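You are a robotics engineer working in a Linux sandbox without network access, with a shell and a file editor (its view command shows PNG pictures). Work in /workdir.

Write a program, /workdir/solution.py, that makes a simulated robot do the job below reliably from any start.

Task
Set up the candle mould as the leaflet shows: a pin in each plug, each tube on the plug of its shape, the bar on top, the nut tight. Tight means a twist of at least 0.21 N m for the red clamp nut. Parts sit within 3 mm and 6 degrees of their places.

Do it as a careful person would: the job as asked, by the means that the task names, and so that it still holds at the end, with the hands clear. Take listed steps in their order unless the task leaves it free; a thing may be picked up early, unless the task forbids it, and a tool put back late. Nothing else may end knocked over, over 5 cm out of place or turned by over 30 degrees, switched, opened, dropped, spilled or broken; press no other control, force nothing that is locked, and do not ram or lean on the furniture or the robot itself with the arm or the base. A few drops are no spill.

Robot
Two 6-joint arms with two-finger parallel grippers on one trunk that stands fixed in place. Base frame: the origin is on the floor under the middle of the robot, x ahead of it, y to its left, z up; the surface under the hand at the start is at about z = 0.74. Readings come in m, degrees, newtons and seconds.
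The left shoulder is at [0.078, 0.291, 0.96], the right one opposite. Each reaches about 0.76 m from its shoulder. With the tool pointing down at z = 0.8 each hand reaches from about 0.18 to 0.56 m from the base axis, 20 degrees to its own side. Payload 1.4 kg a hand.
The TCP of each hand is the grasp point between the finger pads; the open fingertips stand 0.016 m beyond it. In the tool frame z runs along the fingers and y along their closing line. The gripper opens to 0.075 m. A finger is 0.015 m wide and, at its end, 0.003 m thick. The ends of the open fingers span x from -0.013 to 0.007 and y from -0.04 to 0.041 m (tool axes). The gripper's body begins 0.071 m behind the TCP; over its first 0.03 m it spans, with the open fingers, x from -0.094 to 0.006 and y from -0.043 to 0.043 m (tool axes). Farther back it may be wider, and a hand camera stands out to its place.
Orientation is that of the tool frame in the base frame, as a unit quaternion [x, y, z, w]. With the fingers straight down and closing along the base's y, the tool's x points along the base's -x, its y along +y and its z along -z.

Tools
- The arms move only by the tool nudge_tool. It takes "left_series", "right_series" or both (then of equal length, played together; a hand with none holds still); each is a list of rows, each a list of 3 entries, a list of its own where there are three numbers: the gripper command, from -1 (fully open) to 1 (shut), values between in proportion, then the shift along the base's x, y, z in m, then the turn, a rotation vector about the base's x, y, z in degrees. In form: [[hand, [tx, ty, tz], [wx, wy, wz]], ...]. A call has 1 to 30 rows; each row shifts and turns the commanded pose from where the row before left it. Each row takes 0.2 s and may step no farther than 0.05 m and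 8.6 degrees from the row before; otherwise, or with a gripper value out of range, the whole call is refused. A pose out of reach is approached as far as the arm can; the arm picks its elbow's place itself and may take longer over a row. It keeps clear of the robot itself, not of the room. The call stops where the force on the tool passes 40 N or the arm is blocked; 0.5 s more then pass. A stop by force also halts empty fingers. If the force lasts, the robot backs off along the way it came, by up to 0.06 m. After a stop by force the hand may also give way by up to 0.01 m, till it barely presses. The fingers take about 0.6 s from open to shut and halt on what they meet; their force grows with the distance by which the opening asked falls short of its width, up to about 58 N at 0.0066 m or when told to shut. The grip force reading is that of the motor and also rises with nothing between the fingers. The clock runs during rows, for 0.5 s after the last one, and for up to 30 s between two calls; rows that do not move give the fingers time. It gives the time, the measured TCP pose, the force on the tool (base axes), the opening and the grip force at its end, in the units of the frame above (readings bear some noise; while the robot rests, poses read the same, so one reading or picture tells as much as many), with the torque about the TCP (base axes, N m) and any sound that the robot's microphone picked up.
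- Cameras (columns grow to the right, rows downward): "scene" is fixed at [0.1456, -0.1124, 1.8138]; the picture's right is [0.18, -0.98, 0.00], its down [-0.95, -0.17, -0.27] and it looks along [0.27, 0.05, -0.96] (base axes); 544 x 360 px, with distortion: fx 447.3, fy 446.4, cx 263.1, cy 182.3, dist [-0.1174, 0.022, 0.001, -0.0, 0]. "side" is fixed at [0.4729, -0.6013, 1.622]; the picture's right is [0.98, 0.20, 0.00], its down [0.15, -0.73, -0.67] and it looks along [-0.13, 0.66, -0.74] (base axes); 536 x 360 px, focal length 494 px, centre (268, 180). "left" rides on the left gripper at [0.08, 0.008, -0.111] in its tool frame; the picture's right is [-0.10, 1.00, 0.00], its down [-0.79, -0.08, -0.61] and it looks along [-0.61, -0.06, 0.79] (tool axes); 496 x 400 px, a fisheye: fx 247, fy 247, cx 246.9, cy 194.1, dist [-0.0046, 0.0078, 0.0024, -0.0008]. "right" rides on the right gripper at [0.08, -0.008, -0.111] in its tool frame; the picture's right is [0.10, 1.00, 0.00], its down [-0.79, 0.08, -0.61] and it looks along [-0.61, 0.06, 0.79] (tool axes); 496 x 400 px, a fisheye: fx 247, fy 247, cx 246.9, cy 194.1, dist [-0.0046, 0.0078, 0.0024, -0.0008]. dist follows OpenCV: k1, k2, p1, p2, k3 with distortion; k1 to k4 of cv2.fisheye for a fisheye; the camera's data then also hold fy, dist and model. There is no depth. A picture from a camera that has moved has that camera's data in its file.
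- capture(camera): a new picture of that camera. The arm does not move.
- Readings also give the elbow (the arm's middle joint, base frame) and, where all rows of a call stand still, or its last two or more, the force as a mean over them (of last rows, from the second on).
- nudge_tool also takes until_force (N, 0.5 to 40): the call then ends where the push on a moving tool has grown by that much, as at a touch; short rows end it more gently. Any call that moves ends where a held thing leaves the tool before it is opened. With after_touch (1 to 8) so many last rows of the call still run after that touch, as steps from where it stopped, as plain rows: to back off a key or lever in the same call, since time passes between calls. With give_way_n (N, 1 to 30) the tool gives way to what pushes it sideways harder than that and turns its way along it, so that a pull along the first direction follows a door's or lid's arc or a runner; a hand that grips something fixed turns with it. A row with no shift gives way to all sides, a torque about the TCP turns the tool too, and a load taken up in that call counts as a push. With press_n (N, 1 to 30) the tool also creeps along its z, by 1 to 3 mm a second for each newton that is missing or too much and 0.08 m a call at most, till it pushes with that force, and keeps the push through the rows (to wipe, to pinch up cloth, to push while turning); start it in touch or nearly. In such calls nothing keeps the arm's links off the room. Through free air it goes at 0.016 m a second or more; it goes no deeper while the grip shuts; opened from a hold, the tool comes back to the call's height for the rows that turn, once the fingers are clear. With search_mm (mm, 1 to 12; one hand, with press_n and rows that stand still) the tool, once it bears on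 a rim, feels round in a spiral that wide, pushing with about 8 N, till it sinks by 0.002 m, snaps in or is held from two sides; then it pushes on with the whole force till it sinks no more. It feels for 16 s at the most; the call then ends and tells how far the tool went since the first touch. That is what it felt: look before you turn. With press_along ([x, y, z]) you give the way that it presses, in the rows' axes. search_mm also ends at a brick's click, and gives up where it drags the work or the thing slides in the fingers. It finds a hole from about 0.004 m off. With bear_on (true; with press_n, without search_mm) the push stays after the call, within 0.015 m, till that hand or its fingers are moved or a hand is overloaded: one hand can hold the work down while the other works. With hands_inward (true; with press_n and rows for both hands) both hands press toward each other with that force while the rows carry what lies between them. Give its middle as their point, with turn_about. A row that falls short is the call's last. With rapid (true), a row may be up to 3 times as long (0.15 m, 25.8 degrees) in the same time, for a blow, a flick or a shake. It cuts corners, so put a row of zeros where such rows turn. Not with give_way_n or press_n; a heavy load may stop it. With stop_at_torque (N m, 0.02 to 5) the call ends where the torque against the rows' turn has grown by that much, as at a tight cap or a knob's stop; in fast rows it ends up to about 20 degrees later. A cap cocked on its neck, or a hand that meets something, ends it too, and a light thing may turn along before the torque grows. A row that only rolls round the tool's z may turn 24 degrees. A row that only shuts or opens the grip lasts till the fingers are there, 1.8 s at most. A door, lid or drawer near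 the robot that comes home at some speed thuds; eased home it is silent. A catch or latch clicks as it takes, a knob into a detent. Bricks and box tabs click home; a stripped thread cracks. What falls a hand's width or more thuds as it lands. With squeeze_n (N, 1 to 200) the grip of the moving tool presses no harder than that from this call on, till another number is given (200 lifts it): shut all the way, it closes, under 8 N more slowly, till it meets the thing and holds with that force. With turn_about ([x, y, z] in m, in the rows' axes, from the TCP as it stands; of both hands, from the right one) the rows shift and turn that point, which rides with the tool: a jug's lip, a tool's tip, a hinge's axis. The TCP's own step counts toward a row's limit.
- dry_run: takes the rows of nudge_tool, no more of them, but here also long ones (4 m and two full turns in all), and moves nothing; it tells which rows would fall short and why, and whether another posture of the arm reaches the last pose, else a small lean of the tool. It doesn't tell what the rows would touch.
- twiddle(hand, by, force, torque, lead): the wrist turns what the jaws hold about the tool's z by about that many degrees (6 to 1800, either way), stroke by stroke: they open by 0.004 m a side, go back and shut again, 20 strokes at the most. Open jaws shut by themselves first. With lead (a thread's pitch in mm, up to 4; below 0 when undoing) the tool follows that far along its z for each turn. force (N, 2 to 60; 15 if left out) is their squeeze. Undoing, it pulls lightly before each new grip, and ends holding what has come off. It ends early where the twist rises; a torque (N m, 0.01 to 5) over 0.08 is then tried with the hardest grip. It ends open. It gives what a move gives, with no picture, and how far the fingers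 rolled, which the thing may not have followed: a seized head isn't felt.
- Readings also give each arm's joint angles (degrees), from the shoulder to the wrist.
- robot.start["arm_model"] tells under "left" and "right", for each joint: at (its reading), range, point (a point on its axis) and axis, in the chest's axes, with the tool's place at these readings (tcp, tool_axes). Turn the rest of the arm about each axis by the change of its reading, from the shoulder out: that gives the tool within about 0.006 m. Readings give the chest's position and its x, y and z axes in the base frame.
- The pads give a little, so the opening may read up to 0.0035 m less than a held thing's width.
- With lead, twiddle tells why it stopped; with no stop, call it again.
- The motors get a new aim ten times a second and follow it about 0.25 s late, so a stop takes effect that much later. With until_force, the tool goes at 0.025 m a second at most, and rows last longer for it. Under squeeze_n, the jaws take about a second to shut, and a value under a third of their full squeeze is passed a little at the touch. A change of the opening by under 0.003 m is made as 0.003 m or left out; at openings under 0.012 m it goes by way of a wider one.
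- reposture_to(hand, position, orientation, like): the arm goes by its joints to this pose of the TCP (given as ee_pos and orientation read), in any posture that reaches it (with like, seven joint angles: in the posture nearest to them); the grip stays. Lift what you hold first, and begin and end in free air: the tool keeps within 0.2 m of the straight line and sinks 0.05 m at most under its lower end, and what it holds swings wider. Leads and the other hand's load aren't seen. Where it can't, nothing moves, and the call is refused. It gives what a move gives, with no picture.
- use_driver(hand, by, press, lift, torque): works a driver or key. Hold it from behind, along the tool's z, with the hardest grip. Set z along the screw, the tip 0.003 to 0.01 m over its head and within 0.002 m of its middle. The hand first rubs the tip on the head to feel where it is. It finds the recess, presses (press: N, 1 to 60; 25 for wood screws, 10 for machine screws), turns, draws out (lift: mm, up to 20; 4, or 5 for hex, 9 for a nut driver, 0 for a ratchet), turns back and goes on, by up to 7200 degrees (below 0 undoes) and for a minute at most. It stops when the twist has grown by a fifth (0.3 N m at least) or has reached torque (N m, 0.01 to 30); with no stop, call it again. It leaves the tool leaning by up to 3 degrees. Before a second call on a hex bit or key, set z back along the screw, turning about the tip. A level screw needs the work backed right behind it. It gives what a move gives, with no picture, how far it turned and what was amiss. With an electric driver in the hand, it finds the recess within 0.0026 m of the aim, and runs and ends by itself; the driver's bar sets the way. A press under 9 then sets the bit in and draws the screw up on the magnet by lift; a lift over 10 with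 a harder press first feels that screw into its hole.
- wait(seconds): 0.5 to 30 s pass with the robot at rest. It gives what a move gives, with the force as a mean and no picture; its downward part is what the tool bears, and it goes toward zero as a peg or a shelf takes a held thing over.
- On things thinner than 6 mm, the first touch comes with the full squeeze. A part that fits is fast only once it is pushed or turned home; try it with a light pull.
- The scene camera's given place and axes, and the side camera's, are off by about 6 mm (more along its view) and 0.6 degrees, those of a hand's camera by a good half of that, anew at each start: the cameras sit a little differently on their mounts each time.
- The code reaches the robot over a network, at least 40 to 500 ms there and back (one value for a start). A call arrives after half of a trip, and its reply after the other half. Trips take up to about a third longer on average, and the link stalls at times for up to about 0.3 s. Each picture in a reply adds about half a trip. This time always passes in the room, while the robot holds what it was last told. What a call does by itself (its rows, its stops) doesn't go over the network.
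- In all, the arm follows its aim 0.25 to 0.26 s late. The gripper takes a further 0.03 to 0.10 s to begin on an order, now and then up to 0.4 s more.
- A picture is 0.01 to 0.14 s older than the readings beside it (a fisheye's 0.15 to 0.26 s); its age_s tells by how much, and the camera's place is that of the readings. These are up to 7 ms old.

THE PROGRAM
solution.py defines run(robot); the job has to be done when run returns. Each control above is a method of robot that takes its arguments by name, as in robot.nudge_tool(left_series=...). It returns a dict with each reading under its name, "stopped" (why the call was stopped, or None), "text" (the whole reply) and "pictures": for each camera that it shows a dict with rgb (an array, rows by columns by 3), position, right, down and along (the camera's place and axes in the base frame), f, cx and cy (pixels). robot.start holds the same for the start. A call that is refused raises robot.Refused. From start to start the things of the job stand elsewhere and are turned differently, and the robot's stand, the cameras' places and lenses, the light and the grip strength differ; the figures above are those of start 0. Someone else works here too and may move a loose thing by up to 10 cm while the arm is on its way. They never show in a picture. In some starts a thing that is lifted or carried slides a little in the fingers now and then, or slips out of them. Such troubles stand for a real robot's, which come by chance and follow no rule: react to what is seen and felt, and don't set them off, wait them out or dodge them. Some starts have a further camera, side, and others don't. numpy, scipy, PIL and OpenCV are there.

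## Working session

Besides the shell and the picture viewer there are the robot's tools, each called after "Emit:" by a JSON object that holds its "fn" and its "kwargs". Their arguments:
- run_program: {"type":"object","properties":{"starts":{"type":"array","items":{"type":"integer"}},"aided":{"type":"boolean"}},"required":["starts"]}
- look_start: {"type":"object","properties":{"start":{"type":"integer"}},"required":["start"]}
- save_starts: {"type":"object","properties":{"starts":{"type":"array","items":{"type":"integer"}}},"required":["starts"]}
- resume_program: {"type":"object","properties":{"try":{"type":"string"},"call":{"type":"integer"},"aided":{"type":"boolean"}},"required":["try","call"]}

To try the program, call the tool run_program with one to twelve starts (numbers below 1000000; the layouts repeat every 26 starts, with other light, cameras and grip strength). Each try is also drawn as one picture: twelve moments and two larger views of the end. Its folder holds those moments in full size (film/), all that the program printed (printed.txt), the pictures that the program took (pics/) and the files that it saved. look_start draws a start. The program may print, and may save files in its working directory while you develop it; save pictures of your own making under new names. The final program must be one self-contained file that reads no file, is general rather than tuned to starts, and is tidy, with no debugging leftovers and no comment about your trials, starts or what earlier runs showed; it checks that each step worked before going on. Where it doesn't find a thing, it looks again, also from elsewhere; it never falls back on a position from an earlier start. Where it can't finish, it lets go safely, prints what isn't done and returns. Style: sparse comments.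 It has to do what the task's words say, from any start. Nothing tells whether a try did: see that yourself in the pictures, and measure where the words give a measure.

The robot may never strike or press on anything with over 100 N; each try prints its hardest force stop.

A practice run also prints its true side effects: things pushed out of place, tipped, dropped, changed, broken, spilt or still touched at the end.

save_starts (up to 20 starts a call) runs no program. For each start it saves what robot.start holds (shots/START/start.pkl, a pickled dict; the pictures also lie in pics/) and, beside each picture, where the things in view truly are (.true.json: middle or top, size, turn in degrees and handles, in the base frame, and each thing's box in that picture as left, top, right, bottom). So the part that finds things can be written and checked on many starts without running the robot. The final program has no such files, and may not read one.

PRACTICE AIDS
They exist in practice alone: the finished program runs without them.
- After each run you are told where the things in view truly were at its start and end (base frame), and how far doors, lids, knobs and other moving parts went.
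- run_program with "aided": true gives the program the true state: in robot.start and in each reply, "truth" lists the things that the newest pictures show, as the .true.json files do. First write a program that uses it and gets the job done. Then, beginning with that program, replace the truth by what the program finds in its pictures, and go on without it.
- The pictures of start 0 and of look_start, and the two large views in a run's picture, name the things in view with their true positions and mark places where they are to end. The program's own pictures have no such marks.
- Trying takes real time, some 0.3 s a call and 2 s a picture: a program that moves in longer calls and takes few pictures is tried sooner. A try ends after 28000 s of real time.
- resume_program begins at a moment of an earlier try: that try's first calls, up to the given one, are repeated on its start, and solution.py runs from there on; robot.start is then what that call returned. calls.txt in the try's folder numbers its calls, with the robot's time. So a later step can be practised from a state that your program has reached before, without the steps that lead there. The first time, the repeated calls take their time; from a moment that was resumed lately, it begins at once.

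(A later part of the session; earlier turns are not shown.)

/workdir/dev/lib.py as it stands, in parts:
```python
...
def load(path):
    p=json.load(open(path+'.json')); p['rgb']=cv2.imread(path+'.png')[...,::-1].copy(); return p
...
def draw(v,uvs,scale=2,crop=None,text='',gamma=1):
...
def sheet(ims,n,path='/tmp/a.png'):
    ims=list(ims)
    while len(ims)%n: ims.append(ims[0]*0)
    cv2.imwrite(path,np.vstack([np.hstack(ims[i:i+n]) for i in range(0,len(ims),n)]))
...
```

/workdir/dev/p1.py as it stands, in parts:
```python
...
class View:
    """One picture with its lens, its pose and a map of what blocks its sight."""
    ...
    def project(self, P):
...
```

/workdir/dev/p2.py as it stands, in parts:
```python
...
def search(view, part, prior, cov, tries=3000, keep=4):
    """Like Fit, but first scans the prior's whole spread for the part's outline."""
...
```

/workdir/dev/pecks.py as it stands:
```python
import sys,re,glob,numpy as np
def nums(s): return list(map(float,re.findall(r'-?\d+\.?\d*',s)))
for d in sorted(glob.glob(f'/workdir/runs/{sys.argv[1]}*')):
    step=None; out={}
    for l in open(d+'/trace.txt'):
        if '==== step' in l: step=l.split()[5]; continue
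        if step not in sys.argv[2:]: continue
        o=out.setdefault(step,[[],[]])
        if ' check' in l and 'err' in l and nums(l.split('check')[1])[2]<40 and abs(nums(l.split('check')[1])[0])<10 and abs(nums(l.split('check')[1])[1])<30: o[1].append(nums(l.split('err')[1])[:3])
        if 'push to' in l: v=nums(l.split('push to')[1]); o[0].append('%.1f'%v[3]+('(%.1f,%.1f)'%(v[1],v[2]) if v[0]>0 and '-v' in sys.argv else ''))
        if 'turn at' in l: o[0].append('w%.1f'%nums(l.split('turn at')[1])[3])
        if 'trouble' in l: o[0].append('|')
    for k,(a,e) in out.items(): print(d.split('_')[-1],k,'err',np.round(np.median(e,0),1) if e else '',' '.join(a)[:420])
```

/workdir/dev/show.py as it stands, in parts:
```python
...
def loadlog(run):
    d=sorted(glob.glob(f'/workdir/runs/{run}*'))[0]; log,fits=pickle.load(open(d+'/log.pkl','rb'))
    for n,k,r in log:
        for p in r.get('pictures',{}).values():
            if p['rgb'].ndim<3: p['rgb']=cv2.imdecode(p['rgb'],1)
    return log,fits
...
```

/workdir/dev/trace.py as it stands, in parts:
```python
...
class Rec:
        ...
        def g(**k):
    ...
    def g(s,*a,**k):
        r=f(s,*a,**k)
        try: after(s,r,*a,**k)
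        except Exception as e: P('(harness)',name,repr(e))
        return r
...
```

View /tmp/a.png

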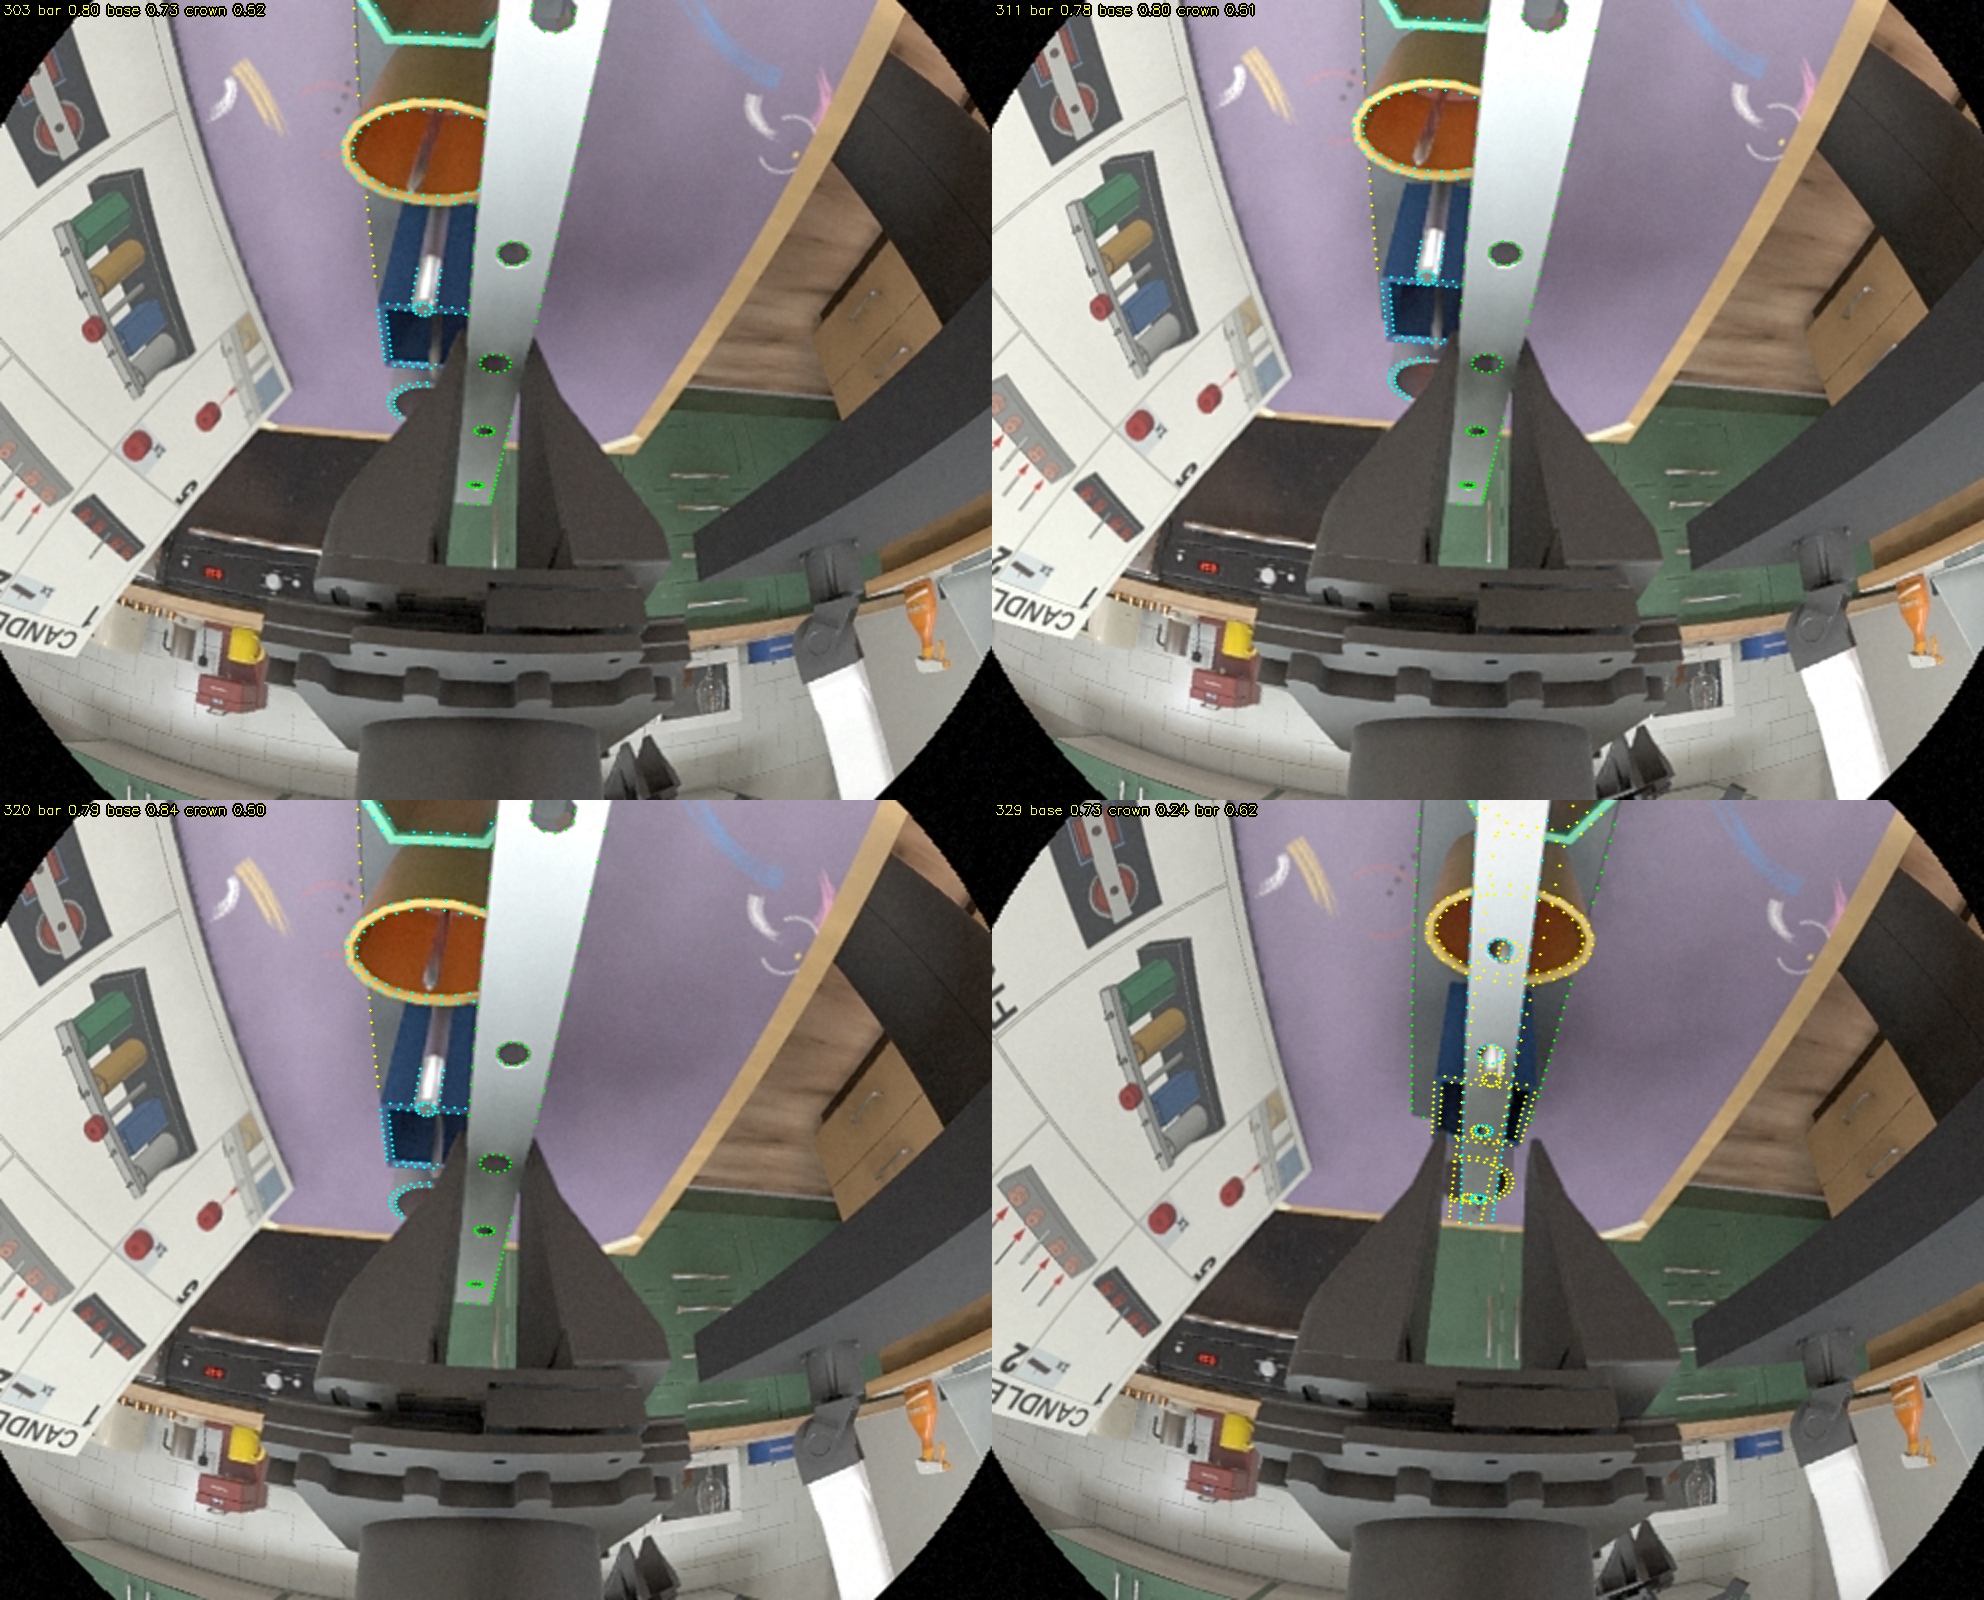

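```bash
cd /workdir/runs; grep -E "push to -|left \[" 02[34]_*/trace.txt | grep -E "/[5-9]( |$)|left.*" | grep -E "true" | cut -c1-220; grep -H -B0 "left \[" 02[0-4]_*/trace.txt | awk '1' > /tmp/left.txt; for f in 02[0-4]_*/trace.txt; do awk -v f=$f '/==== step/{s=$0} /left \[/&&s~/bar/{print f,$0}' $f; done | cut -c1-140; cd ../dev; python3 show.py 024_start8 344 350 521 -r -n 3 -z 1.3
```

```text
024_start3/trace.txt:[310 673s]  push to -5.0 [ 1.  -0.2 -0.1  0.9 -0.4 -1. ] F [2.4, 1.6, 2.9] true (array([ 1. , -1. ,  0.2]), 179.0, 1) [0. 4.]/3 | [2. 2.]/2 | [ 0. -2.]/2 | [0. 8.]/7
024_start3/trace.txt:[320 698s]  push to -4.3 [ 0.1 -0.6  4.7 -0.8 -0.1  1.1] F [3.6, 1.5, 0.1] true (array([ 0. , -1. ,  6.2]), 181.0, 1) [ 0. 10.]/7 | [ 0. -2.]/2 | [0. 2.]/1 | [0. 2.]/2
024_start3/trace.txt:[321 700s]  push to -5.0 [ 1.3 -0.3  0.4 -1.  -0.3  1.2] F [1.5, 0.5, 2.4] true (array([ 0. , -1. ,  1.2]), 181.0, 1) [ 0. 10.]/7 | [ 0. -2.]/2 | [0. 2.]/1 | [2. 2.]/2
024_start6/trace.txt:[351 780s]  push to -2.8 [10.7 -9.8  5.5 -1.8 -1.6  2. ] F [0.0, 3.7, 3.6] true (array([103. ,  -8. ,  11.2]), 3.0, 3) [-4.  2.]/3 | [-2.  4.]/3 | [-2.  4.]/3 | [ 2. -6.]/5
024_start8/trace.txt:[307 692s]  push to -1.5 [-0.3 -0.2  3.2  0.  -0.2  1. ] F [6.0, 4.2, 0.6] true (array([ 0. , -1. ,  4.2]), 1.0, 0) [0. 8.]/7 | [ 0. -4.]/2 | [-2.  2.]/2 | [-2.  2.]/2
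024_start8/trace.txt:[308 695s]  push to -5.0 [ 0.4  0.2  0.8 -0.1 -0.1  1.1] F [5.9, 2.4, 0.3] true (array([ 0. , -1. ,  1.2]), 1.0, 0) [0. 8.]/7 | [ 0. -4.]/2 | [-0.  2.]/2 | [-2.  2.]/3
024_start8/trace.txt:[325 739s]  push to -5.0 [-0.6 -0.2 -0.2 -0.4 -0.2  1. ] F [0.4, 0.5, 2.7] true (array([ 0. , -1. ,  1.2]), 1.0, 0) [ 0. 10.]/7 | [-2. -2.]/2 | [-2.  2.]/2 | [-2.  2.]/2
020_start0/trace.txt [247 583s]   travel left [-0.4  0.7 -1.2  0.1  0.3 -0.1]
020_start0/trace.txt [260 610s]   travel left [ 1.  -1.  -0.2 -0.  -0.2 -0.3]
020_start0/trace.txt [327 892s]   travel left [-1.7 -0.6 -1.   0.2  0.1 -0. ]
020_start0/trace.txt [397 1180s]   travel left [-0.6  1.2 -0.6  0.1  0.1  0.2]
020_start1/trace.txt [247 522s]   travel left [ 1.2 -0.  -1.6 -0.3  0.2  0.1]
021_start0/trace.txt [246 581s]   travel left [-0.5  1.2 -1.7  0.1  0.1 -0.2]
021_start0/trace.txt [251 590s]   travel left [-1.6  0.5 -1.3  0.1  0.1 -0.2]
021_start0/trace.txt [264 612s]   travel left [-0.5  0.2 -0.8  0.1  0.2  0.1]
021_start0/trace.txt [279 639s]   travel left [-0.4 -0.3 -0.  -0.   0.1  0. ]
021_start0/trace.txt [286 652s]   travel left [-0.4 -0.1 -0.6  0.   0.   0.2]
021_start0/trace.txt [301 679s]   travel left [-0.8  0.1 -0.3 -0.1  0.  -0.1]
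021_start0/trace.txt [314 703s]   travel left [ 2.3 -0.6  1.8 -0.  -0.5  0.1]
021_start0/trace.txt [329 731s]   travel left [-2.6 -0.7 -0.6  0.2  0.3 -0.1]
021_start0/trace.txt [344 759s]   travel left [-0.8  0.9 -2.6  0.1  0.5  0.2]
021_start0/trace.txt [361 791s]   travel left [-0.2  0.2 -0.  -0.1 -0.   0.1]
021_start0/trace.txt [367 804s]   travel left [-0.5  0.1  0.   0.1  0.5 -0. ]
021_start0/trace.txt [378 825s]   travel left [-2.3  0.2 -2.3  0.1  0.2 -0.3]
021_start0/trace.txt [429 951s] left [-0.1 -0.3  0.2  0.   0.1 -0. ] (array([-1. , -1. ,  0.2]), 180.0, 0)
022_start13/trace.txt [262 549s]   travel left [-1.3  1.3 -2.7  0.2  0.3 -0.1]
022_start13/trace.txt [283 586s]   travel left [-0.1  0.6 -0.4  0.2  0.  -0.2]
022_start13/trace.txt [298 613s]   travel left [-0.4  0.7 -0.8 -0.   0.1 -0.3]
022_start13/trace.txt [317 648s]   travel left [-0.4 -0.1 -1.5 -0.1  0.4 -0.4]
022_start13/trace.txt [334 676s]   travel left [-2.9  0.5 -2.3  0.3  0.1  0.1]
022_start13/trace.txt [348 699s]   travel left [ 1.3 -1.4  3.1 -0.3 -0.6 -0.1]
022_start13/trace.txt [360 726s]   travel left [-1.2 -0.3  0.7 -0.1 -0.2 -0.2]
022_start13/trace.txt [370 751s]   travel left [-2.1  0.6 -5.6  0.3  0.7 -0.4]
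022_start13/trace.txt [392 790s]   travel left [ 0.4 -0.1 -0.1 -0.  -0.  -0.1]
022_start13/trace.txt [410 822s]   travel left [-0.1 -0.6 -2.9 -0.2  0.2 -0.2]
022_start13/trace.txt [427 852s]   travel left [-0.1 -0.1 -1.7 -0.   0.1 -0. ]
022_start13/trace.txt [447 886s]   travel left [-1.2 -1.3  0.   0.  -0.2  0. ]
022_start13/trace.txt [459 906s]   travel left [ 1.  -1.8  3.6 -0.  -0.2 -0.1]
022_start13/trace.txt [471 926s] left [ 0.2 -0.3  0.3  0.   0.3  0.1] (array([-0. , -1. ,  0.2]), 0.0, 0)
022_start18/trace.txt [261 538s]   travel left [-0.5  1.1 -1.5  0.3  0.2 -0.2]
022_start18/trace.txt [283 576s]   travel left [-0.7  0.7 -3.2  0.3  0.4  0. ]
022_start18/trace.txt [301 607s]   travel left [ 0.6  0.  -2.3  0.2  0.1 -0. ]
022_start18/trace.txt [318 637s]   travel left [-0.7 -0.2 -2.7  0.2  0.4 -0.1]
022_start18/trace.txt [337 671s]   travel left [-0.1 -0.3  0.2  0.1  0.2  0.3]
022_start18/trace.txt [347 686s]   travel left [-1.   0.2 -0.1 -0.1  0.   0.2]
022_start18/trace.txt [377 750s] left [-0.  -0.   0.3  0.   0.2  0.1] (array([0. , 1. , 0.2]), 0.0, 0)
022_start19/trace.txt [347 710s]   travel left [ 0.6 -0.  -0.6  0.   0.1 -0. ]
022_start19/trace.txt [386 789s]   travel left [-1.3  0.9 -3.6  0.4  0.5 -0. ]
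022_start19/trace.txt [405 823s]   travel left [ 0.2  0.9 -3.1  0.1  0.1 -0. ]
022_start19/trace.txt [426 860s]   travel left [ 1.2 -0.2  0.6  0.2 -0.2 -0.3]
022_start19/trace.txt [471 953s] left [-0.9 -0.2 -0.1  0.  -0.1 -0.9] (array([0.7, 0.7, 0.2]), -1.0, 0)
022_start2/trace.txt [256 543s]   travel left [ 0.5 -0.6  0.8  0.3 -0.1 -0. ]
022_start2/trace.txt [301 637s]   travel left [-1.   0.6 -0.9  0.   0.2  0.3]
022_start2/trace.txt [317 666s]   travel left [-1.2 -0.5 -2.1  0.1  0.3 -0.4]
022_start2/trace.txt [338 703s]   travel left [-1.6 -0.6  0.8 -0.1  0.4 -0.3]
022_start2/trace.txt [351 730s]   travel left [-0.3 -1.1  3.7 -0.1 -0.3 -0.1]
022_start2/trace.txt [363 754s] left [-0.1  0.1  0.1 -0.   0.   0.1] (array([-0. ,  0. ,  0.2]), 0.0, 0)
022_start4/trace.txt [325 732s]   travel left [-0.9 -0.5  0.6  0.1  0.1 -0.1]
022_start4/trace.txt [346 773s]   travel left [-0.1  0.1 -1.5  0.2  0.2 -0.2]
022_start4/trace.txt [362 803s]   travel left [ 0.5  0.5 -4.9  0.2  0.3  0. ]
022_start4/trace.txt [380 836s]   travel left [-0.4  0.5 -3.3  0.4  0.5 -0.1]
022_start4/trace.txt [399 872s]   travel left [-1.   0.8 -4.2  0.4  0.5  0.1]
022_start4/trace.txt [421 913s]   travel left [-0.1  0.4 -2.1  0.   0.3 -0.1]
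022_start4/trace.txt [436 941s]   travel left [-0.2  0.2 -2.5  0.1  0.4 -0.3]
022_start4/trace.txt [456 980s]   travel left [-0.6  0.3 -3.6  0.3  0.5  0. ]
022_start4/trace.txt [481 1026s]   travel left [ 0.1 -0.7 -1.5  0.1  0.2 -0.1]
022_start5/trace.txt [288 653s]   travel left [-0.6 -1.2  0.  -0.3  0.1 -0.1]
022_start5/trace.txt [327 738s]   travel left [ 1.9 -0.5 -1.  -0.  -0.1  0.2]
022_start5/trace.txt [345 772s]   travel left [-0.5 -0.2 -1.2  0.2  0.1 -0.2]
022_start5/trace.txt [369 816s]   travel left [-1.3 -0.2 -0.   0.3  0.1  0.1]
022_start5/trace.txt [380 836s]   travel left [ 1.9 -1.1  0.2  0.1 -0.3 -0.1]
022_start5/trace.txt [435 963s] left [ 0.9 -0.1  0.3  0.   0.3  0. ] (array([-0. ,  0. ,  0.2]), 180.0, 0)
022_start6/trace.txt [288 586s]   travel left [ 1.7 -0.9  0.3 -0.2 -0.3  0. ]
022_start6/trace.txt [307 618s]   travel left [-0.9  0.6 -1.8  0.   0.3 -0.4]
022_start6/trace.txt [322 640s]   travel left [-1.1 -1.1 -1.5 -0.   0.1 -0.3]
022_start6/trace.txt [334 658s]   travel left [ 1.4 -0.5  1.1 -0.1 -0.2  0.1]
022_start6/trace.txt [367 730s]   travel left [ 0.1 -0.8  1.3 -0.1 -0.1  0.2]
022_start6/trace.txt [378 757s]   travel left [-0.3 -0.8 -0.9 -0.   0.1 -0.5]
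022_start6/trace.txt [426 848s]   travel left [-1.3  1.  -3.6  0.2  0.2  0. ]
022_start6/trace.txt [445 879s]   travel left [-1.4 -0.5 -0.8 -0.   0.2 -0.1]
022_start6/trace.txt [464 908s]   travel left [-0.9 -0.1 -1.8  0.1 -0.  -0. ]
022_start6/trace.txt [477 928s]   travel left [ 0.8 -2.2  1.1 -0.5 -0.4 -0. ]
022_start6/trace.txt [535 1055s]   travel left [ 0.4 -0.8  1.5 -0.1 -0.1 -0.2]
022_start6/trace.txt [545 1081s]   travel left [-0.3 -1.3  0.4 -0.1  0.1 -0.3]
022_start6/trace.txt [583 1154s]   travel left [ 1.9 -0.4 -1.9 -0.1 -0.2  0.1]
022_start6/trace.txt [602 1186s]   travel left [ 0.1 -0.7 -0.9 -0.1  0.3  0. ]
022_start6/trace.txt [622 1217s]   travel left [-2.   0.7 -1.6  0.1  0.  -0.2]
022_start6/trace.txt [636 1238s]   travel left [ 0.8 -0.7  0.  -0.2 -0.3 -0.1]
022_start6/trace.txt [693 1364s]   travel left [-1.1 -1.  -1.2  0.2 -0.1 -0.1]
022_start7/trace.txt [244 607s]   travel left [-1.6 -1.4 -2.2 -0.5  0.5 -0. ]
022_start7/trace.txt [290 716s]   travel left [ 1.2 -1.1 -1.6 -0.1 -0.1 -0. ]
022_start7/trace.txt [306 751s]   travel left [-1.1 -1.2  0.2  0.1  0.3 -0.2]
022_start7/trace.txt [324 787s]   travel left [-1.   0.4 -1.1  0.1  0.3  0.1]
022_start7/trace.txt [337 813s]   travel left [ 0.4 -0.5 -3.   0.1  0.1 -0.1]
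022_start7/trace.txt [407 992s]   travel left [-1.7 -1.9  1.9 -0.1 -0.1 -0. ]
022_start7/trace.txt [417 1022s]   travel left [ 2.   0.7  0.9  0.3 -0.3 -0.5]
022_start7/trace.txt [458 1119s]   travel left [-1.3  1.3 -2.   0.2  0.3  0.1]
022_start7/trace.txt [476 1157s]   travel left [-0.6  0.1 -0.6  0.1  0.3 -0.2]
022_start7/trace.txt [496 1198s]   travel left [-2.6 -0.1 -0.5  0.1  0.1 -0.1]
022_start7/trace.txt [508 1222s]   travel left [ 0.8  0.4 -0.5  0.1  0.   0.2]
022_start7/trace.txt [564 1370s]   travel left [ 0.6 -2.9  0.1 -0.2 -0.2 -0.1]
022_start7/trace.txt [574 1399s]   travel left [ 1.1  1.3  2.1  0.5 -0.4 -0.1]
022_start7/trace.txt [614 1495s]   travel left [ 1.3  0.4 -2.2 -0.  -0.   0.1]
022_start7/trace.txt [629 1526s]   travel left [-0.7 -0.8  0.4  0.   0.2 -0.4]
022_start7/trace.txt [647 1562s]   travel left [-0.6  0.8 -1.  -0.2 -0.  -0.2]
022_start7/trace.txt [657 1582s]   travel left [ 1.8 -0.4  2.3 -0.3 -0.6  0.2]
022_start7/trace.txt [720 1746s]   travel left [-0.8 -0.9  1.  -0.2 -0.1 -0.1]
022_start8/trace.txt [296 621s]   travel left [ 1.9 -0.9 -0.7 -0.1 -0.1  0.2]
022_start8/trace.txt [318 658s]   travel left [-0.2  2.5  0.   0.2  0.2  0.1]
022_start8/trace.txt [330 678s]   travel left [-1.6 -0.8  3.4 -0.3 -0.2 -0.1]
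022_start8/trace.txt [394 824s]   travel left [-0.3 -0.6  0.2  0.   0.1 -0.1]
022_start8/trace.txt [404 850s]   travel left [-1.3 -3.2 -2.6 -0.3  0.1 -0. ]
022_start8/trace.txt [464 972s]   travel left [-0.6  1.1  0.3  0.1  0.1  0.2]
022_start8/trace.txt [481 999s]   travel left [-0.5  1.4 -0.7  0.5  0.4  0.2]
022_start8/trace.txt [492 1017s]   travel left [-0.3  0.7  1.6 -0.3 -0.  -0. ]
022_start8/trace.txt [554 1160s]   travel left [-0.4 -1.3 -0.9  0.1  0.   0.2]
022_start8/trace.txt [564 1186s]   travel left [-1.2 -1.3 -3.5 -0.4  0.3 -0. ]
022_start8/trace.txt [624 1304s]   travel left [ 0.5  1.4 -0.7  0.1  0.2  0.2]
022_start8/trace.txt [643 1336s]   travel left [-0.8  0.3 -2.3  0.4  0.1  0.1]
022_start8/trace.txt [656 1358s]   travel left [ 0.7 -0.8  8.  -0.6 -0.6 -0.1]
022_start8/trace.txt [668 1381s] left [ 1.  -0.1 -0.1  0.   0.4 -0.1] (array([ 1. , -1. ,  0.2]), 0.0, 0)
023_start7/trace.txt [245 603s]   travel left [ 0.6 -0.2 -1.   0.3  0.2  0.2]
023_start7/trace.txt [257 627s]   travel left [-1.  -0.5 -1.5 -0.2 -0.2 -0.1]
024_start0/trace.txt [232 554s]   travel left [-0.   0.6 -0.1  0.2  0.2  0.1]
024_start0/trace.txt [244 577s]   travel left [ 0.8 -0.2  1.2  0.1 -0.2 -0.1]
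024_start0/trace.txt [254 605s]   travel left [-0.   1.9 -0.6  0.   0.1  0. ]
024_start0/trace.txt [265 635s]   travel left [ 0.1  1.3  0.6  0.1 -0.2  0. ]
024_start0/trace.txt [276 670s]   travel left [ 0.3  0.8  0.5  0.  -0.   0.1]
024_start0/trace.txt [288 703s]   travel left [-0.3  0.2  0.4 -0.1 -0.  -0.1]
024_start0/trace.txt [302 738s] left [ 0.3  0.   0.3 -0.   0.2  0.2] (array([ 1. , -0. ,  0.2]), 180.0, 0)
024_start1/trace.txt [240 511s]   travel left [ 1.5 -0.4  0.6  0.2 -0.1  0. ]
024_start1/trace.txt [306 650s] left [ 0.1 -0.1 -0.6 -0.  -0.5 -0.1] (array([-1. , -1. ,  0.2]), 0.0, 0)
024_start10/trace.txt [377 904s] left [ 0.4 -0.7 -0.6  0.  -0.1 -0. ] (array([1. , 0. , 0.2]), 0.0, 0)
024_start11/trace.txt [246 522s]   travel left [-2.8 -0.2 -1.1 -0.   0.2  0.1]
024_start11/trace.txt [261 546s]   travel left [-1.5 -1.2 -2.7  0.   0.1 -0.2]
024_start11/trace.txt [272 578s]   travel left [ 1.   0.6  1.6 -0.1 -0.3  0.2]
024_start11/trace.txt [285 609s]   travel left [-0.1  0.3  1.  -0.   0.2 -0.2]
024_start11/trace.txt [297 643s]   travel left [ 2.   1.3  2.3 -0.1 -0.3  0.1]
024_start11/trace.txt [306 662s]   travel left [ 1.1  0.9 -0.2  0.3 -0.3  0.2]
024_start11/trace.txt [317 681s] left [-0.1 -0.2  0.3  0.   0.2  0.1] (array([-1. , -1. ,  0.2]), 0.0, 0)
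024_start12/trace.txt [245 501s]   travel left [-0.6  0.7 -1.7  0.1  0.2 -0.2]
024_start12/trace.txt [256 518s]   travel left [ 0.1 -0.6  1.4 -0.  -0.4 -0.2]
024_start12/trace.txt [278 579s]   travel left [ 0.1  0.8 -1.3 -0.1 -0.1 -0.1]
024_start12/trace.txt [289 602s]   travel left [ 0.2 -0.8 -1.8  0.  -0.1  0.1]
024_start12/trace.txt [309 654s]   travel left [ 0.2  0.6  0.4 -0.1 -0.2 -0.1]
024_start12/trace.txt [323 691s]   travel left [ 0.9  1.1  0.6  0.   0.  -0. ]
024_start12/trace.txt [351 765s] left [-0.3 -0.3  0.5  0.1 -0.  -0.1] (array([-1. , -1. ,  0.2]), 180.0, 0)
024_start3/trace.txt [357 789s] left [-0.6 -0.3  0.1  0.   0.1 -0.2] (array([-1. , -1. ,  0.2]), 180.0, 0)
024_start4/trace.txt [329 736s]   travel left [-0.3 -0.8 -1.3  0.   0.1 -0.1]
024_start4/trace.txt [335 748s]   travel left [ 0.7 -1.1  8.  -0.3 -0.7 -0.1]
024_start4/trace.txt [349 771s]   travel left [ 1.2  1.4 -2.3  0.4  0.4  0.4]
024_start4/trace.txt [358 792s]   travel left [ 1.2 -0.6  1.1 -0.   0.2  0.1]
024_start4/trace.txt [397 898s] left [-0.4 -1.8 -0.6  0.1  0.3 -0.1] (array([-0.7, -0.7,  0.2]), 0.0, 0)
024_start6/trace.txt [238 482s]   travel left [-1.5  1.5 -2.9  0.1  0.3  0. ]
024_start6/trace.txt [243 488s]   travel left [-2.3  0.4 -3.   0.3  0.4  0.2]
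024_start6/trace.txt [254 504s]   travel left [ 1.  -3.2  1.3 -0.7 -0.3  0.1]
024_start6/trace.txt [270 547s]   travel left [ 1.5 -2.   0.4 -0.6  0.1 -0.1]
024_start6/trace.txt [287 592s]   travel left [ 0.6 -1.2 -0.2 -0.6 -0.1 -0.2]
024_start6/trace.txt [302 632s]   travel left [ 0.8 -1.9 -1.1 -0.5  0.1 -0.1]
024_start6/trace.txt [325 700s]   travel left [-1.6 -0.7 -1.5 -0.1  0.2 -0. ]
024_start6/trace.txt [374 835s]   travel left [ 0.8 -0.2  0.2  0.3 -0.   0. ]
024_start7/trace.txt [252 617s]   travel left [-0.4  1.2 -0.3  0.2  0.1 -0. ]
024_start7/trace.txt [264 640s]   travel left [ 1.1 -1.4 -2.  -0.2 -0.3  0.2]
024_start7/trace.txt [275 676s]   travel left [ 0.1 -1.1  0.9 -0.1 -0.   0.2]
024_start7/trace.txt [286 706s]   travel left [-0.8  0.   1.6 -0.1 -0.   0.2]
024_start7/trace.txt [299 741s]   travel left [-0.4  1.6  0.3  0.1  0.3 -0.1]
024_start7/trace.txt [312 787s]   travel left [ 0.9  0.5 -0.2 -0.1  0.1 -0.1]
024_start7/trace.txt [324 817s] left [ 0.7 -0.2  0.1 -0.   0.5  0.1] (array([ 1. , -0. ,  0.2]), 0.0, 0)
024_start8/trace.txt [329 745s] left [-0.4 -0.9 -0.3  0.  -0.4  3.3] (array([ 0. , -1. ,  0.2]), 3.0, 0)
024_start9/trace.txt [293 644s] left [ 0.6  0.   1.1  0.  -0.4  0.4] (array([-1. , -1. ,  0.2]), 0.0, 0)
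```

View /tmp/a.png

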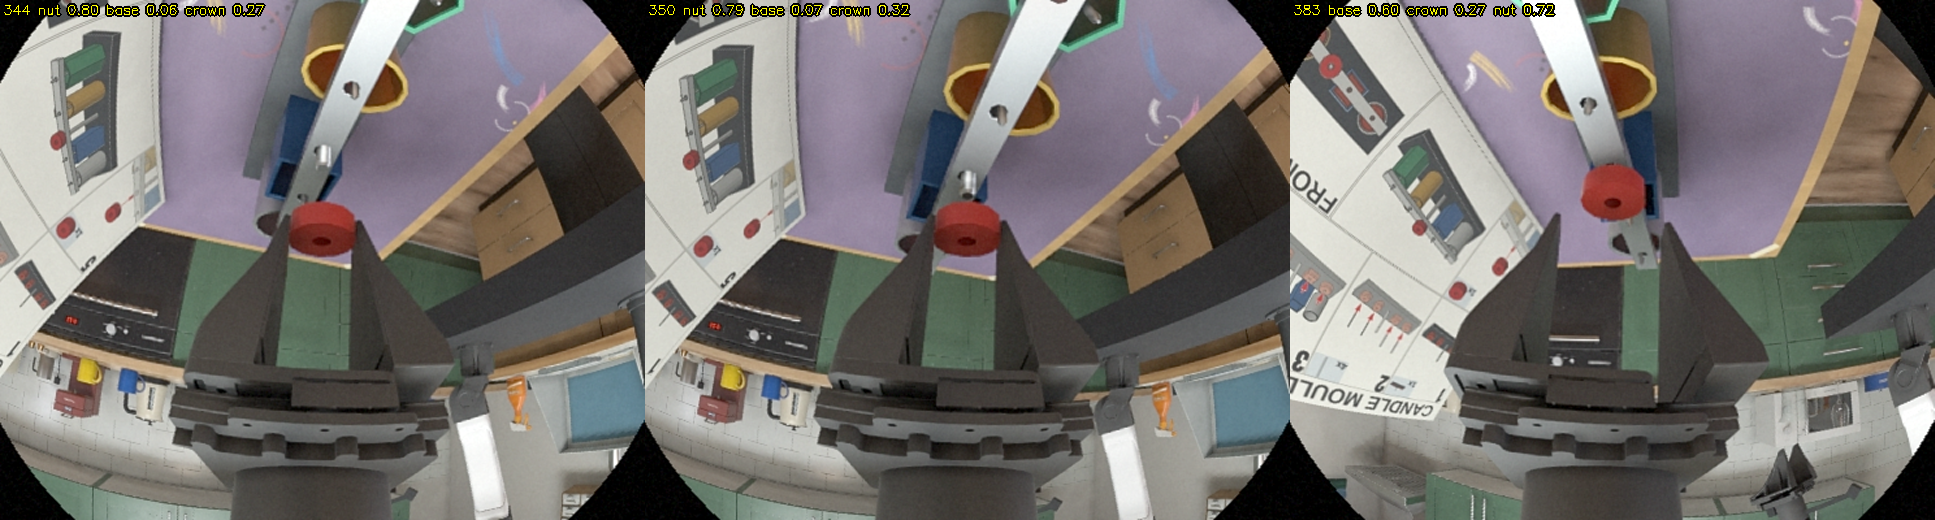

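```bash
cd /workdir/runs; cat > /tmp/y.py <<'E'
import re,glob
good=[];bad=[]
for f in sorted(glob.glob('02[34]_start*/trace.txt')):
    if 'start6' in f: continue
    L=[l for l in open(f) if ('push to' in l and 'true' in l) or 'end of trial' in l or l.split('] ')[1].startswith('left [')]
    for a,b in zip(L,L[1:]):
        if 'push to' in a and 'push to' not in b:
            v=[float(x) for x in re.search(r'push to \S+ \[([^\]]*)\]',a).group(1).split()]
            t=max(int(x) for x in re.findall(r'\]/(\d+)',a))
            (bad if t>4 else good).append((round(v[5],1),round((v[0]**2+v[1]**2)**.5,1)))
print(sorted(g[0] for g in good)); print(sorted(g[1] for g in good)); print(bad)
E
python3 /tmp/y.py; cd ../dev; python3 pecks.py 024 start_nut | cut -c1-200; cat > d1.py <<'E'
from show import *
ims=[]
for s in sys.argv[1:]:
    log,_=loadlog('025_start%s/'%s if 0 else '025_start'+s+'' ) if 0 else (None,None)
    log,_=pickle.load(open('/workdir/runs/025_start%s/log.pkl'%s,'rb'))
    r=[r for n,k,r in log if n=='capture' and 'scene' in r['pictures']][-2]
    p=r['pictures']['scene']; p['rgb']=cv2.imdecode(p['rgb'],1); v=View(p)
    c=v.project(np.array([.48,.1,.76]))
    ims.append(draw(v,[],2.2,(*c,290,200),s,.85))
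sheet(ims,3)
E
python3 d1.py 0 1 2 5 7 9 11 13
```

```text
start0 start_nut err [-0.3  0.1  0.4] 12.0 7.8 w6.6 w8.5 w8.3
start1 start_nut err [-0.6  0.2  0.7] 12.2 8.1 w7.4 w9.1 w8.1
start10 start_nut err [ 0.5 -0.4  0. ] 7.8 w6.3 w9.0 w8.0
start11 start_nut err [0.6 1.3 0.6] 7.3 w6.6 w8.1 w7.0
start12 start_nut err [0.6 0.4 0.3] 12.0 12.2 12.0 10.8 12.1 13.1 12.3 12.0 12.0 11.7 11.9 12.0 | 12.4 12.4 12.3 7.9 w6.5 w7.9 w6.9
start3 start_nut err [0.2 0.7 0.6] 11.2 7.2 w6.9 w9.3 w8.9
start4 start_nut err [1.3 0.5 0.8] 12.9 12.7 12.1 12.5 12.6 11.7 12.8 12.8 9.0 w6.7 w9.3 w8.6
start7 start_nut err [0.9 1.2 1.1] 7.9 w6.7 w9.3 w7.8
start8 start_nut err [-2.  -1.5  0. ] 12.0 11.9 11.9 11.9 7.8 w6.6 w8.3 w7.6
start9 start_nut err [-0.9  1.   0.6] 12.5 12.4 12.4 12.6 12.4 11.9 7.9 w6.3 w9.4 w8.2Traceback (most recent call last):
  File "/tmp/y.py", line 5, in <module>
    L=[l for l in open(f) if ('push to' in l and 'true' in l) or 'end of trial' in l or l.split('] ')[1].startswith('left [')]
                                                                                        ~~~~~~~~~~~~~^^^
IndexError: list index out of range
```

View /tmp/a.png

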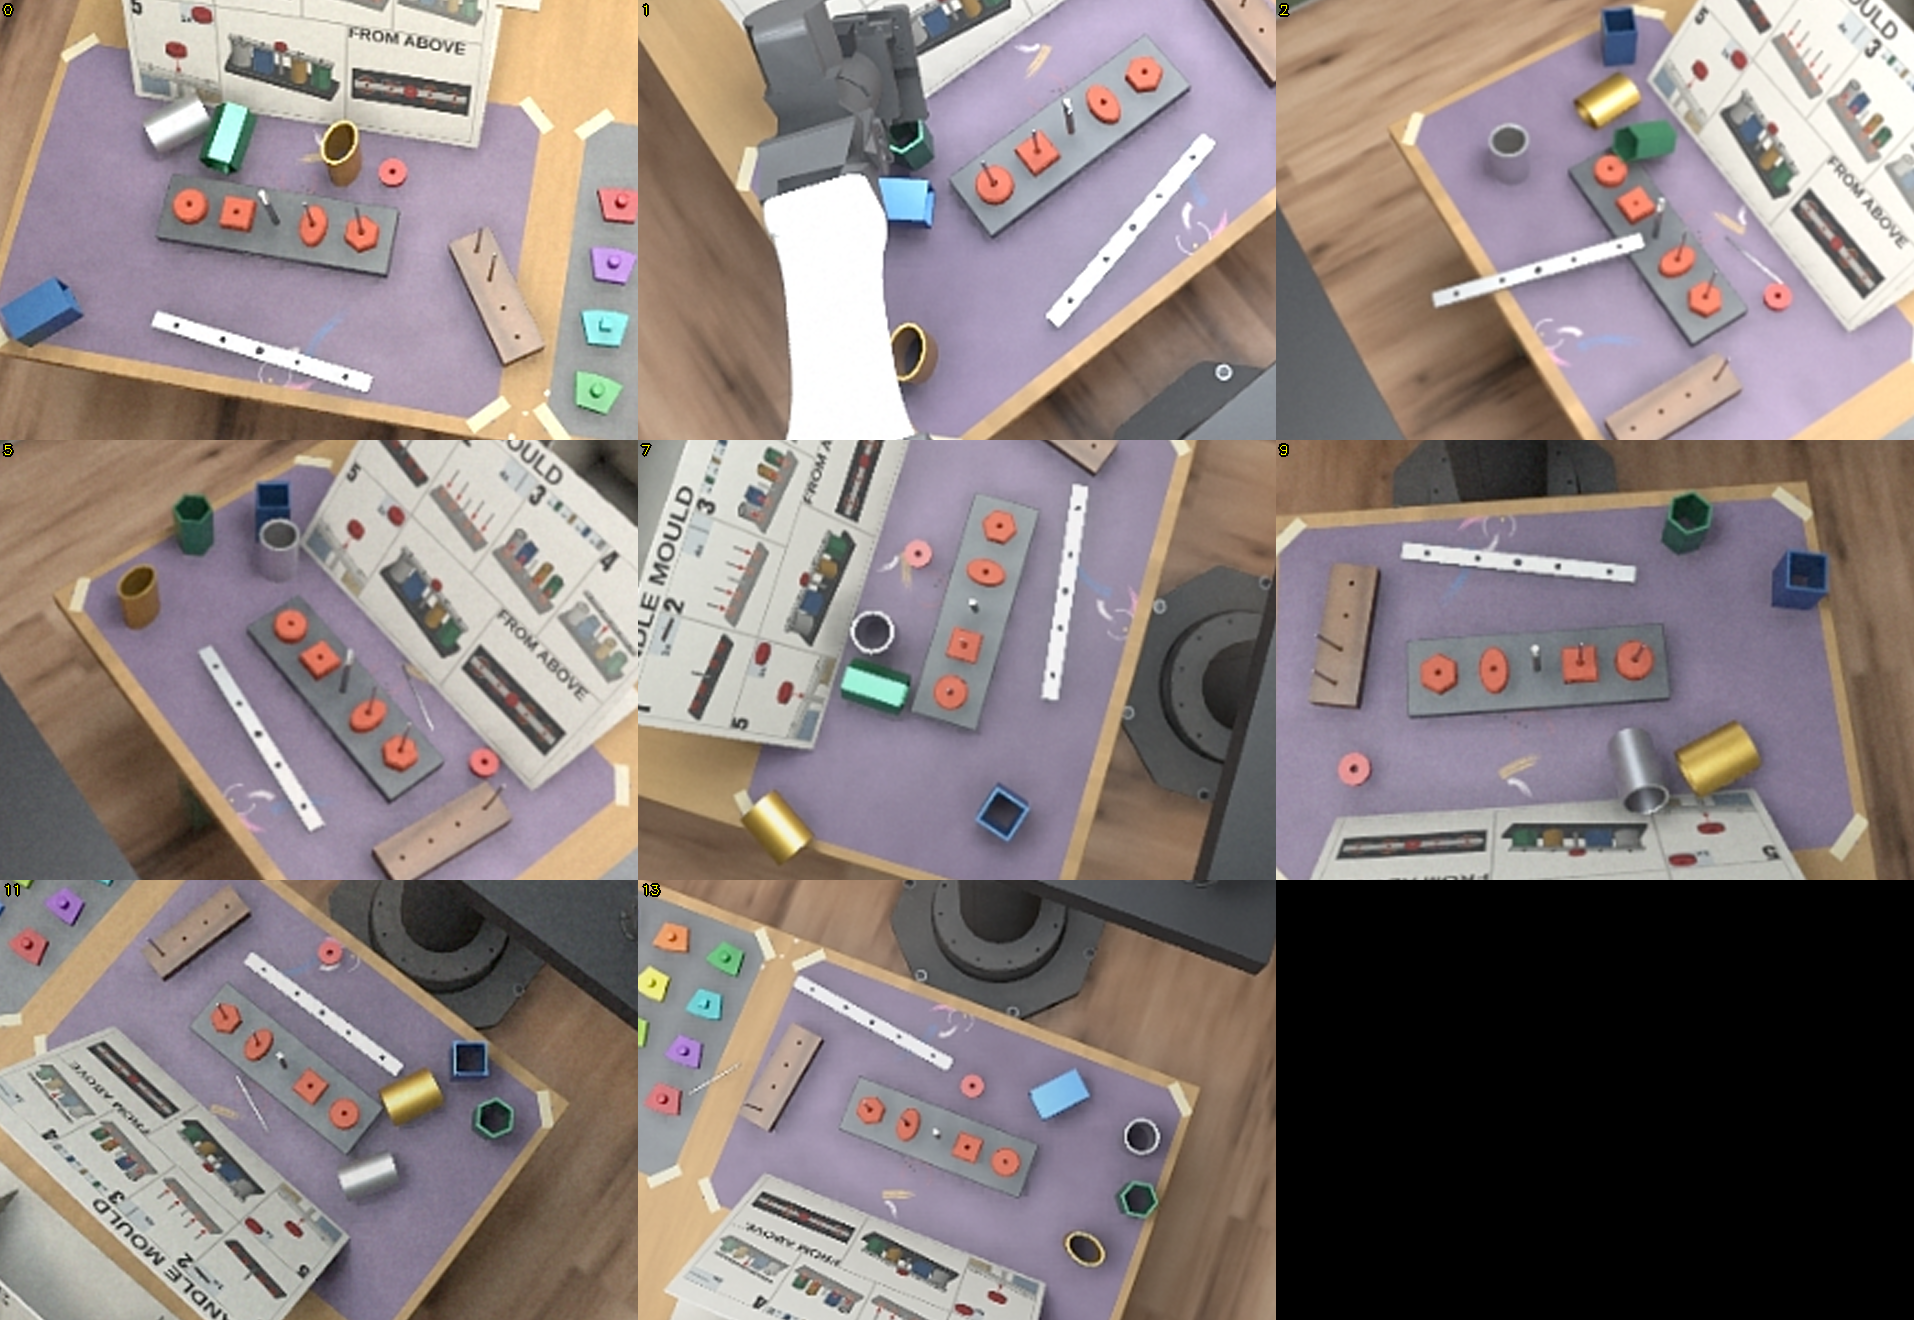

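```bash
cd /workdir/runs; sed -i "s/or l.split('\] ')\[1\].startswith('left \[')/or 's] left [' in l/" /tmp/y.py; python3 /tmp/y.py; cd ../dev; cat v2.py; cat v3.py | head -30; ls -la /tmp/loose.pkl; cat ed.py; cat rp.py
```

```text
[-0.2, -0.2, -0.2, -0.2, -0.1, -0.1, -0.1, -0.1, -0.1, -0.1, -0.1, -0.1, -0.0, 0.0, -0.0, 0.0, 0.0, 0.0, -0.0, -0.0, 0.0, 0.0, 0.1, 0.1, 0.1, 0.1, 0.1, 0.1, 0.1, 0.1, 0.1, 0.1, 0.2, 0.2, 0.3, 0.3, 0.3, 0.3, 0.3, 0.5, 0.5]
[0.2, 0.2, 0.3, 0.3, 0.4, 0.4, 0.4, 0.4, 0.4, 0.4, 0.5, 0.5, 0.6, 0.6, 0.6, 0.6, 0.6, 0.6, 0.7, 0.8, 0.9, 0.9, 0.9, 1.0, 1.0, 1.1, 1.2, 1.3, 1.3, 1.4, 1.6, 1.6, 1.6, 1.7, 1.8, 1.9, 2.1, 2.6, 2.9, 15.6, 16.8]
[(0.4, 1.0), (-1.0, 1.0), (1.2, 1.3), (1.1, 0.4), (1.0, 0.6)]
from lib import *
D=pickle.load(open('/tmp/loose.pkl','rb'))
parts={p.name:p for p in make_tubes()+[Nut(),Bar()]}
cov=spread((3,3,1),(.3,.3,4)); res={}
rnd=np.random.default_rng(0)
for d in D:
    p=parts[d['name']]
    if sys.argv[1:] and not any(a in p.name for a in sys.argv[1:]): continue
    v=View.__new__(View); v.__dict__=dict(d['v']); v.image=v.image.astype(np.float32); v.blocked=v.blocked.astype(np.float32)
    if len(visible_edges(v,p,d['T']))<.3*len(p.edges(apply(inv(d['T']),v.eye))): continue
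    f=search(v,p,d['T'],cov,600,2); qa=[]
    for k in range(2):
        for _ in range(50):
            a=rnd.uniform(0,6.3); T=shifted(d['T'],rnd.uniform(.04,.09)*np.array([np.cos(a),np.sin(a),0]))@flat(0,0,rnd.uniform(0,6),0)
            if min(norm(np.array(o[:2])-T[:2,3]) for o in d['others'])>.045 and len(visible_edges(v,p,T))>.55*len(p.edges(apply(inv(T),v.eye))):
                qa.append(search(v,p,T,cov,600,2).quality); break
    res.setdefault(p.name,[]).append((f.quality,qa,d['run'],d['c'],offset(f.T,d['T'])))
for n,r in res.items():
    q=np.array([x[0] for x in r]); a=np.concatenate([x[1] for x in r]); e=np.array([x[4] for x in r])
    print('%-15s n %d present'%(n,len(q)),np.percentile(q,[0,5,20,50]).round(2),'absent',np.percentile(a,[50,80,95,100]).round(2),'err',(np.percentile(np.abs(e[:,:3]),[50,95],0)*1e3).round(1).ravel(),'yaw',np.degrees(np.percentile(np.abs(e[:,5]),[50,95])).round(1),[(x[2][4:],x[3]) for x in sorted(r,key=lambda x:x[0])[:2]])
from lib import *
D=pickle.load(open('/tmp/loose.pkl','rb'))
parts={p.name:p for p in make_tubes()+[Nut(),Bar()]}
cov=spread((3,3,1),(.3,.3,4)); ims=[]
for a in sys.argv[1:]:
    s,c,n=a.split(':'); d=[d for d in D if d['run']=='022_start'+s and d['c']==int(c) and n in d['name']][0]; p=parts[d['name']]
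    v=View.__new__(View); v.__dict__=dict(d['v']); v.image=v.image.astype(np.float32); v.blocked=v.blocked.astype(np.float32)
    f=search(v,p,d['T'],cov,600,2); uv=overlay(v,p,f.T)
    ims.append(draw(v,[(uv,(0,255,0))],2,(*uv.mean(0),200,200),a+' %.2f'%f.quality,.75))
sheet(ims,4)
-rw-r--r-- 1 agent agent 263812106 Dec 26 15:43 /tmp/loose.pkl
def edit(f,*pairs):
    f='/workdir/dev/'+f; s=open(f).read()
    for a,b in pairs:
        assert s.count(a)==1,(a,s.count(a)); s=s.replace(a,b)
    open(f,'w').write(s)
"""replay: hand views with the hand's estimated pose and the truth"""
from show import *
import re
def replay(run,step,upto=None,off=0):
    d=sorted(glob.glob(f'/workdir/runs/{run}*'))[0]; log,_=pickle.load(open(d+'/log.pkl','rb'))
    job=state(f'{d}/state{step}.pkl'); n0=pickle.load(open(f'{d}/state{step}.pkl','rb'))['n']
    n1=pickle.load(open(f'{d}/state{upto}.pkl','rb'))['n'] if upto and os.path.exists(f'{d}/state{upto}.pkl') else len(log)+off-1
    known={}
    for c in range(n0+1,n1+1):
        n,k,r=log[c-off]
        for t in r.get('truth',[]): known[t['name']]=t
        if n=='nudge_tool':
            for h in job.hands:
                if h.side+'_series' in k: h.take(r)
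        if n=='capture' and k['camera']!='scene':
            h=[h for h in job.hands if h.side==k['camera']][0]; p=dict(r['pictures'][h.side]); p['rgb']=cv2.imdecode(p['rgb'],1)
            class Rb:
                def capture(s,camera): return dict(pictures={camera:p})
            h.robot=Rb(); yield c,job,h,h.look(),dict(known,all=r.get('truth',[]))
def truerel(job,known,name):
    """true pose of a thing's middle in the mould's frame"""
    b=known['candle mould base']; y=rad(b['yaw']); y+=np.pi*(np.cos(y-yaw_of(job.base.T))<0)
    t=[t for k,t in known.items() if name in k][0]
    return inv(flat(*b['centre'][:2],y))@flat(*t['centre'][:2],rad(t['yaw']),t['centre'][2]),t['tilt']
```

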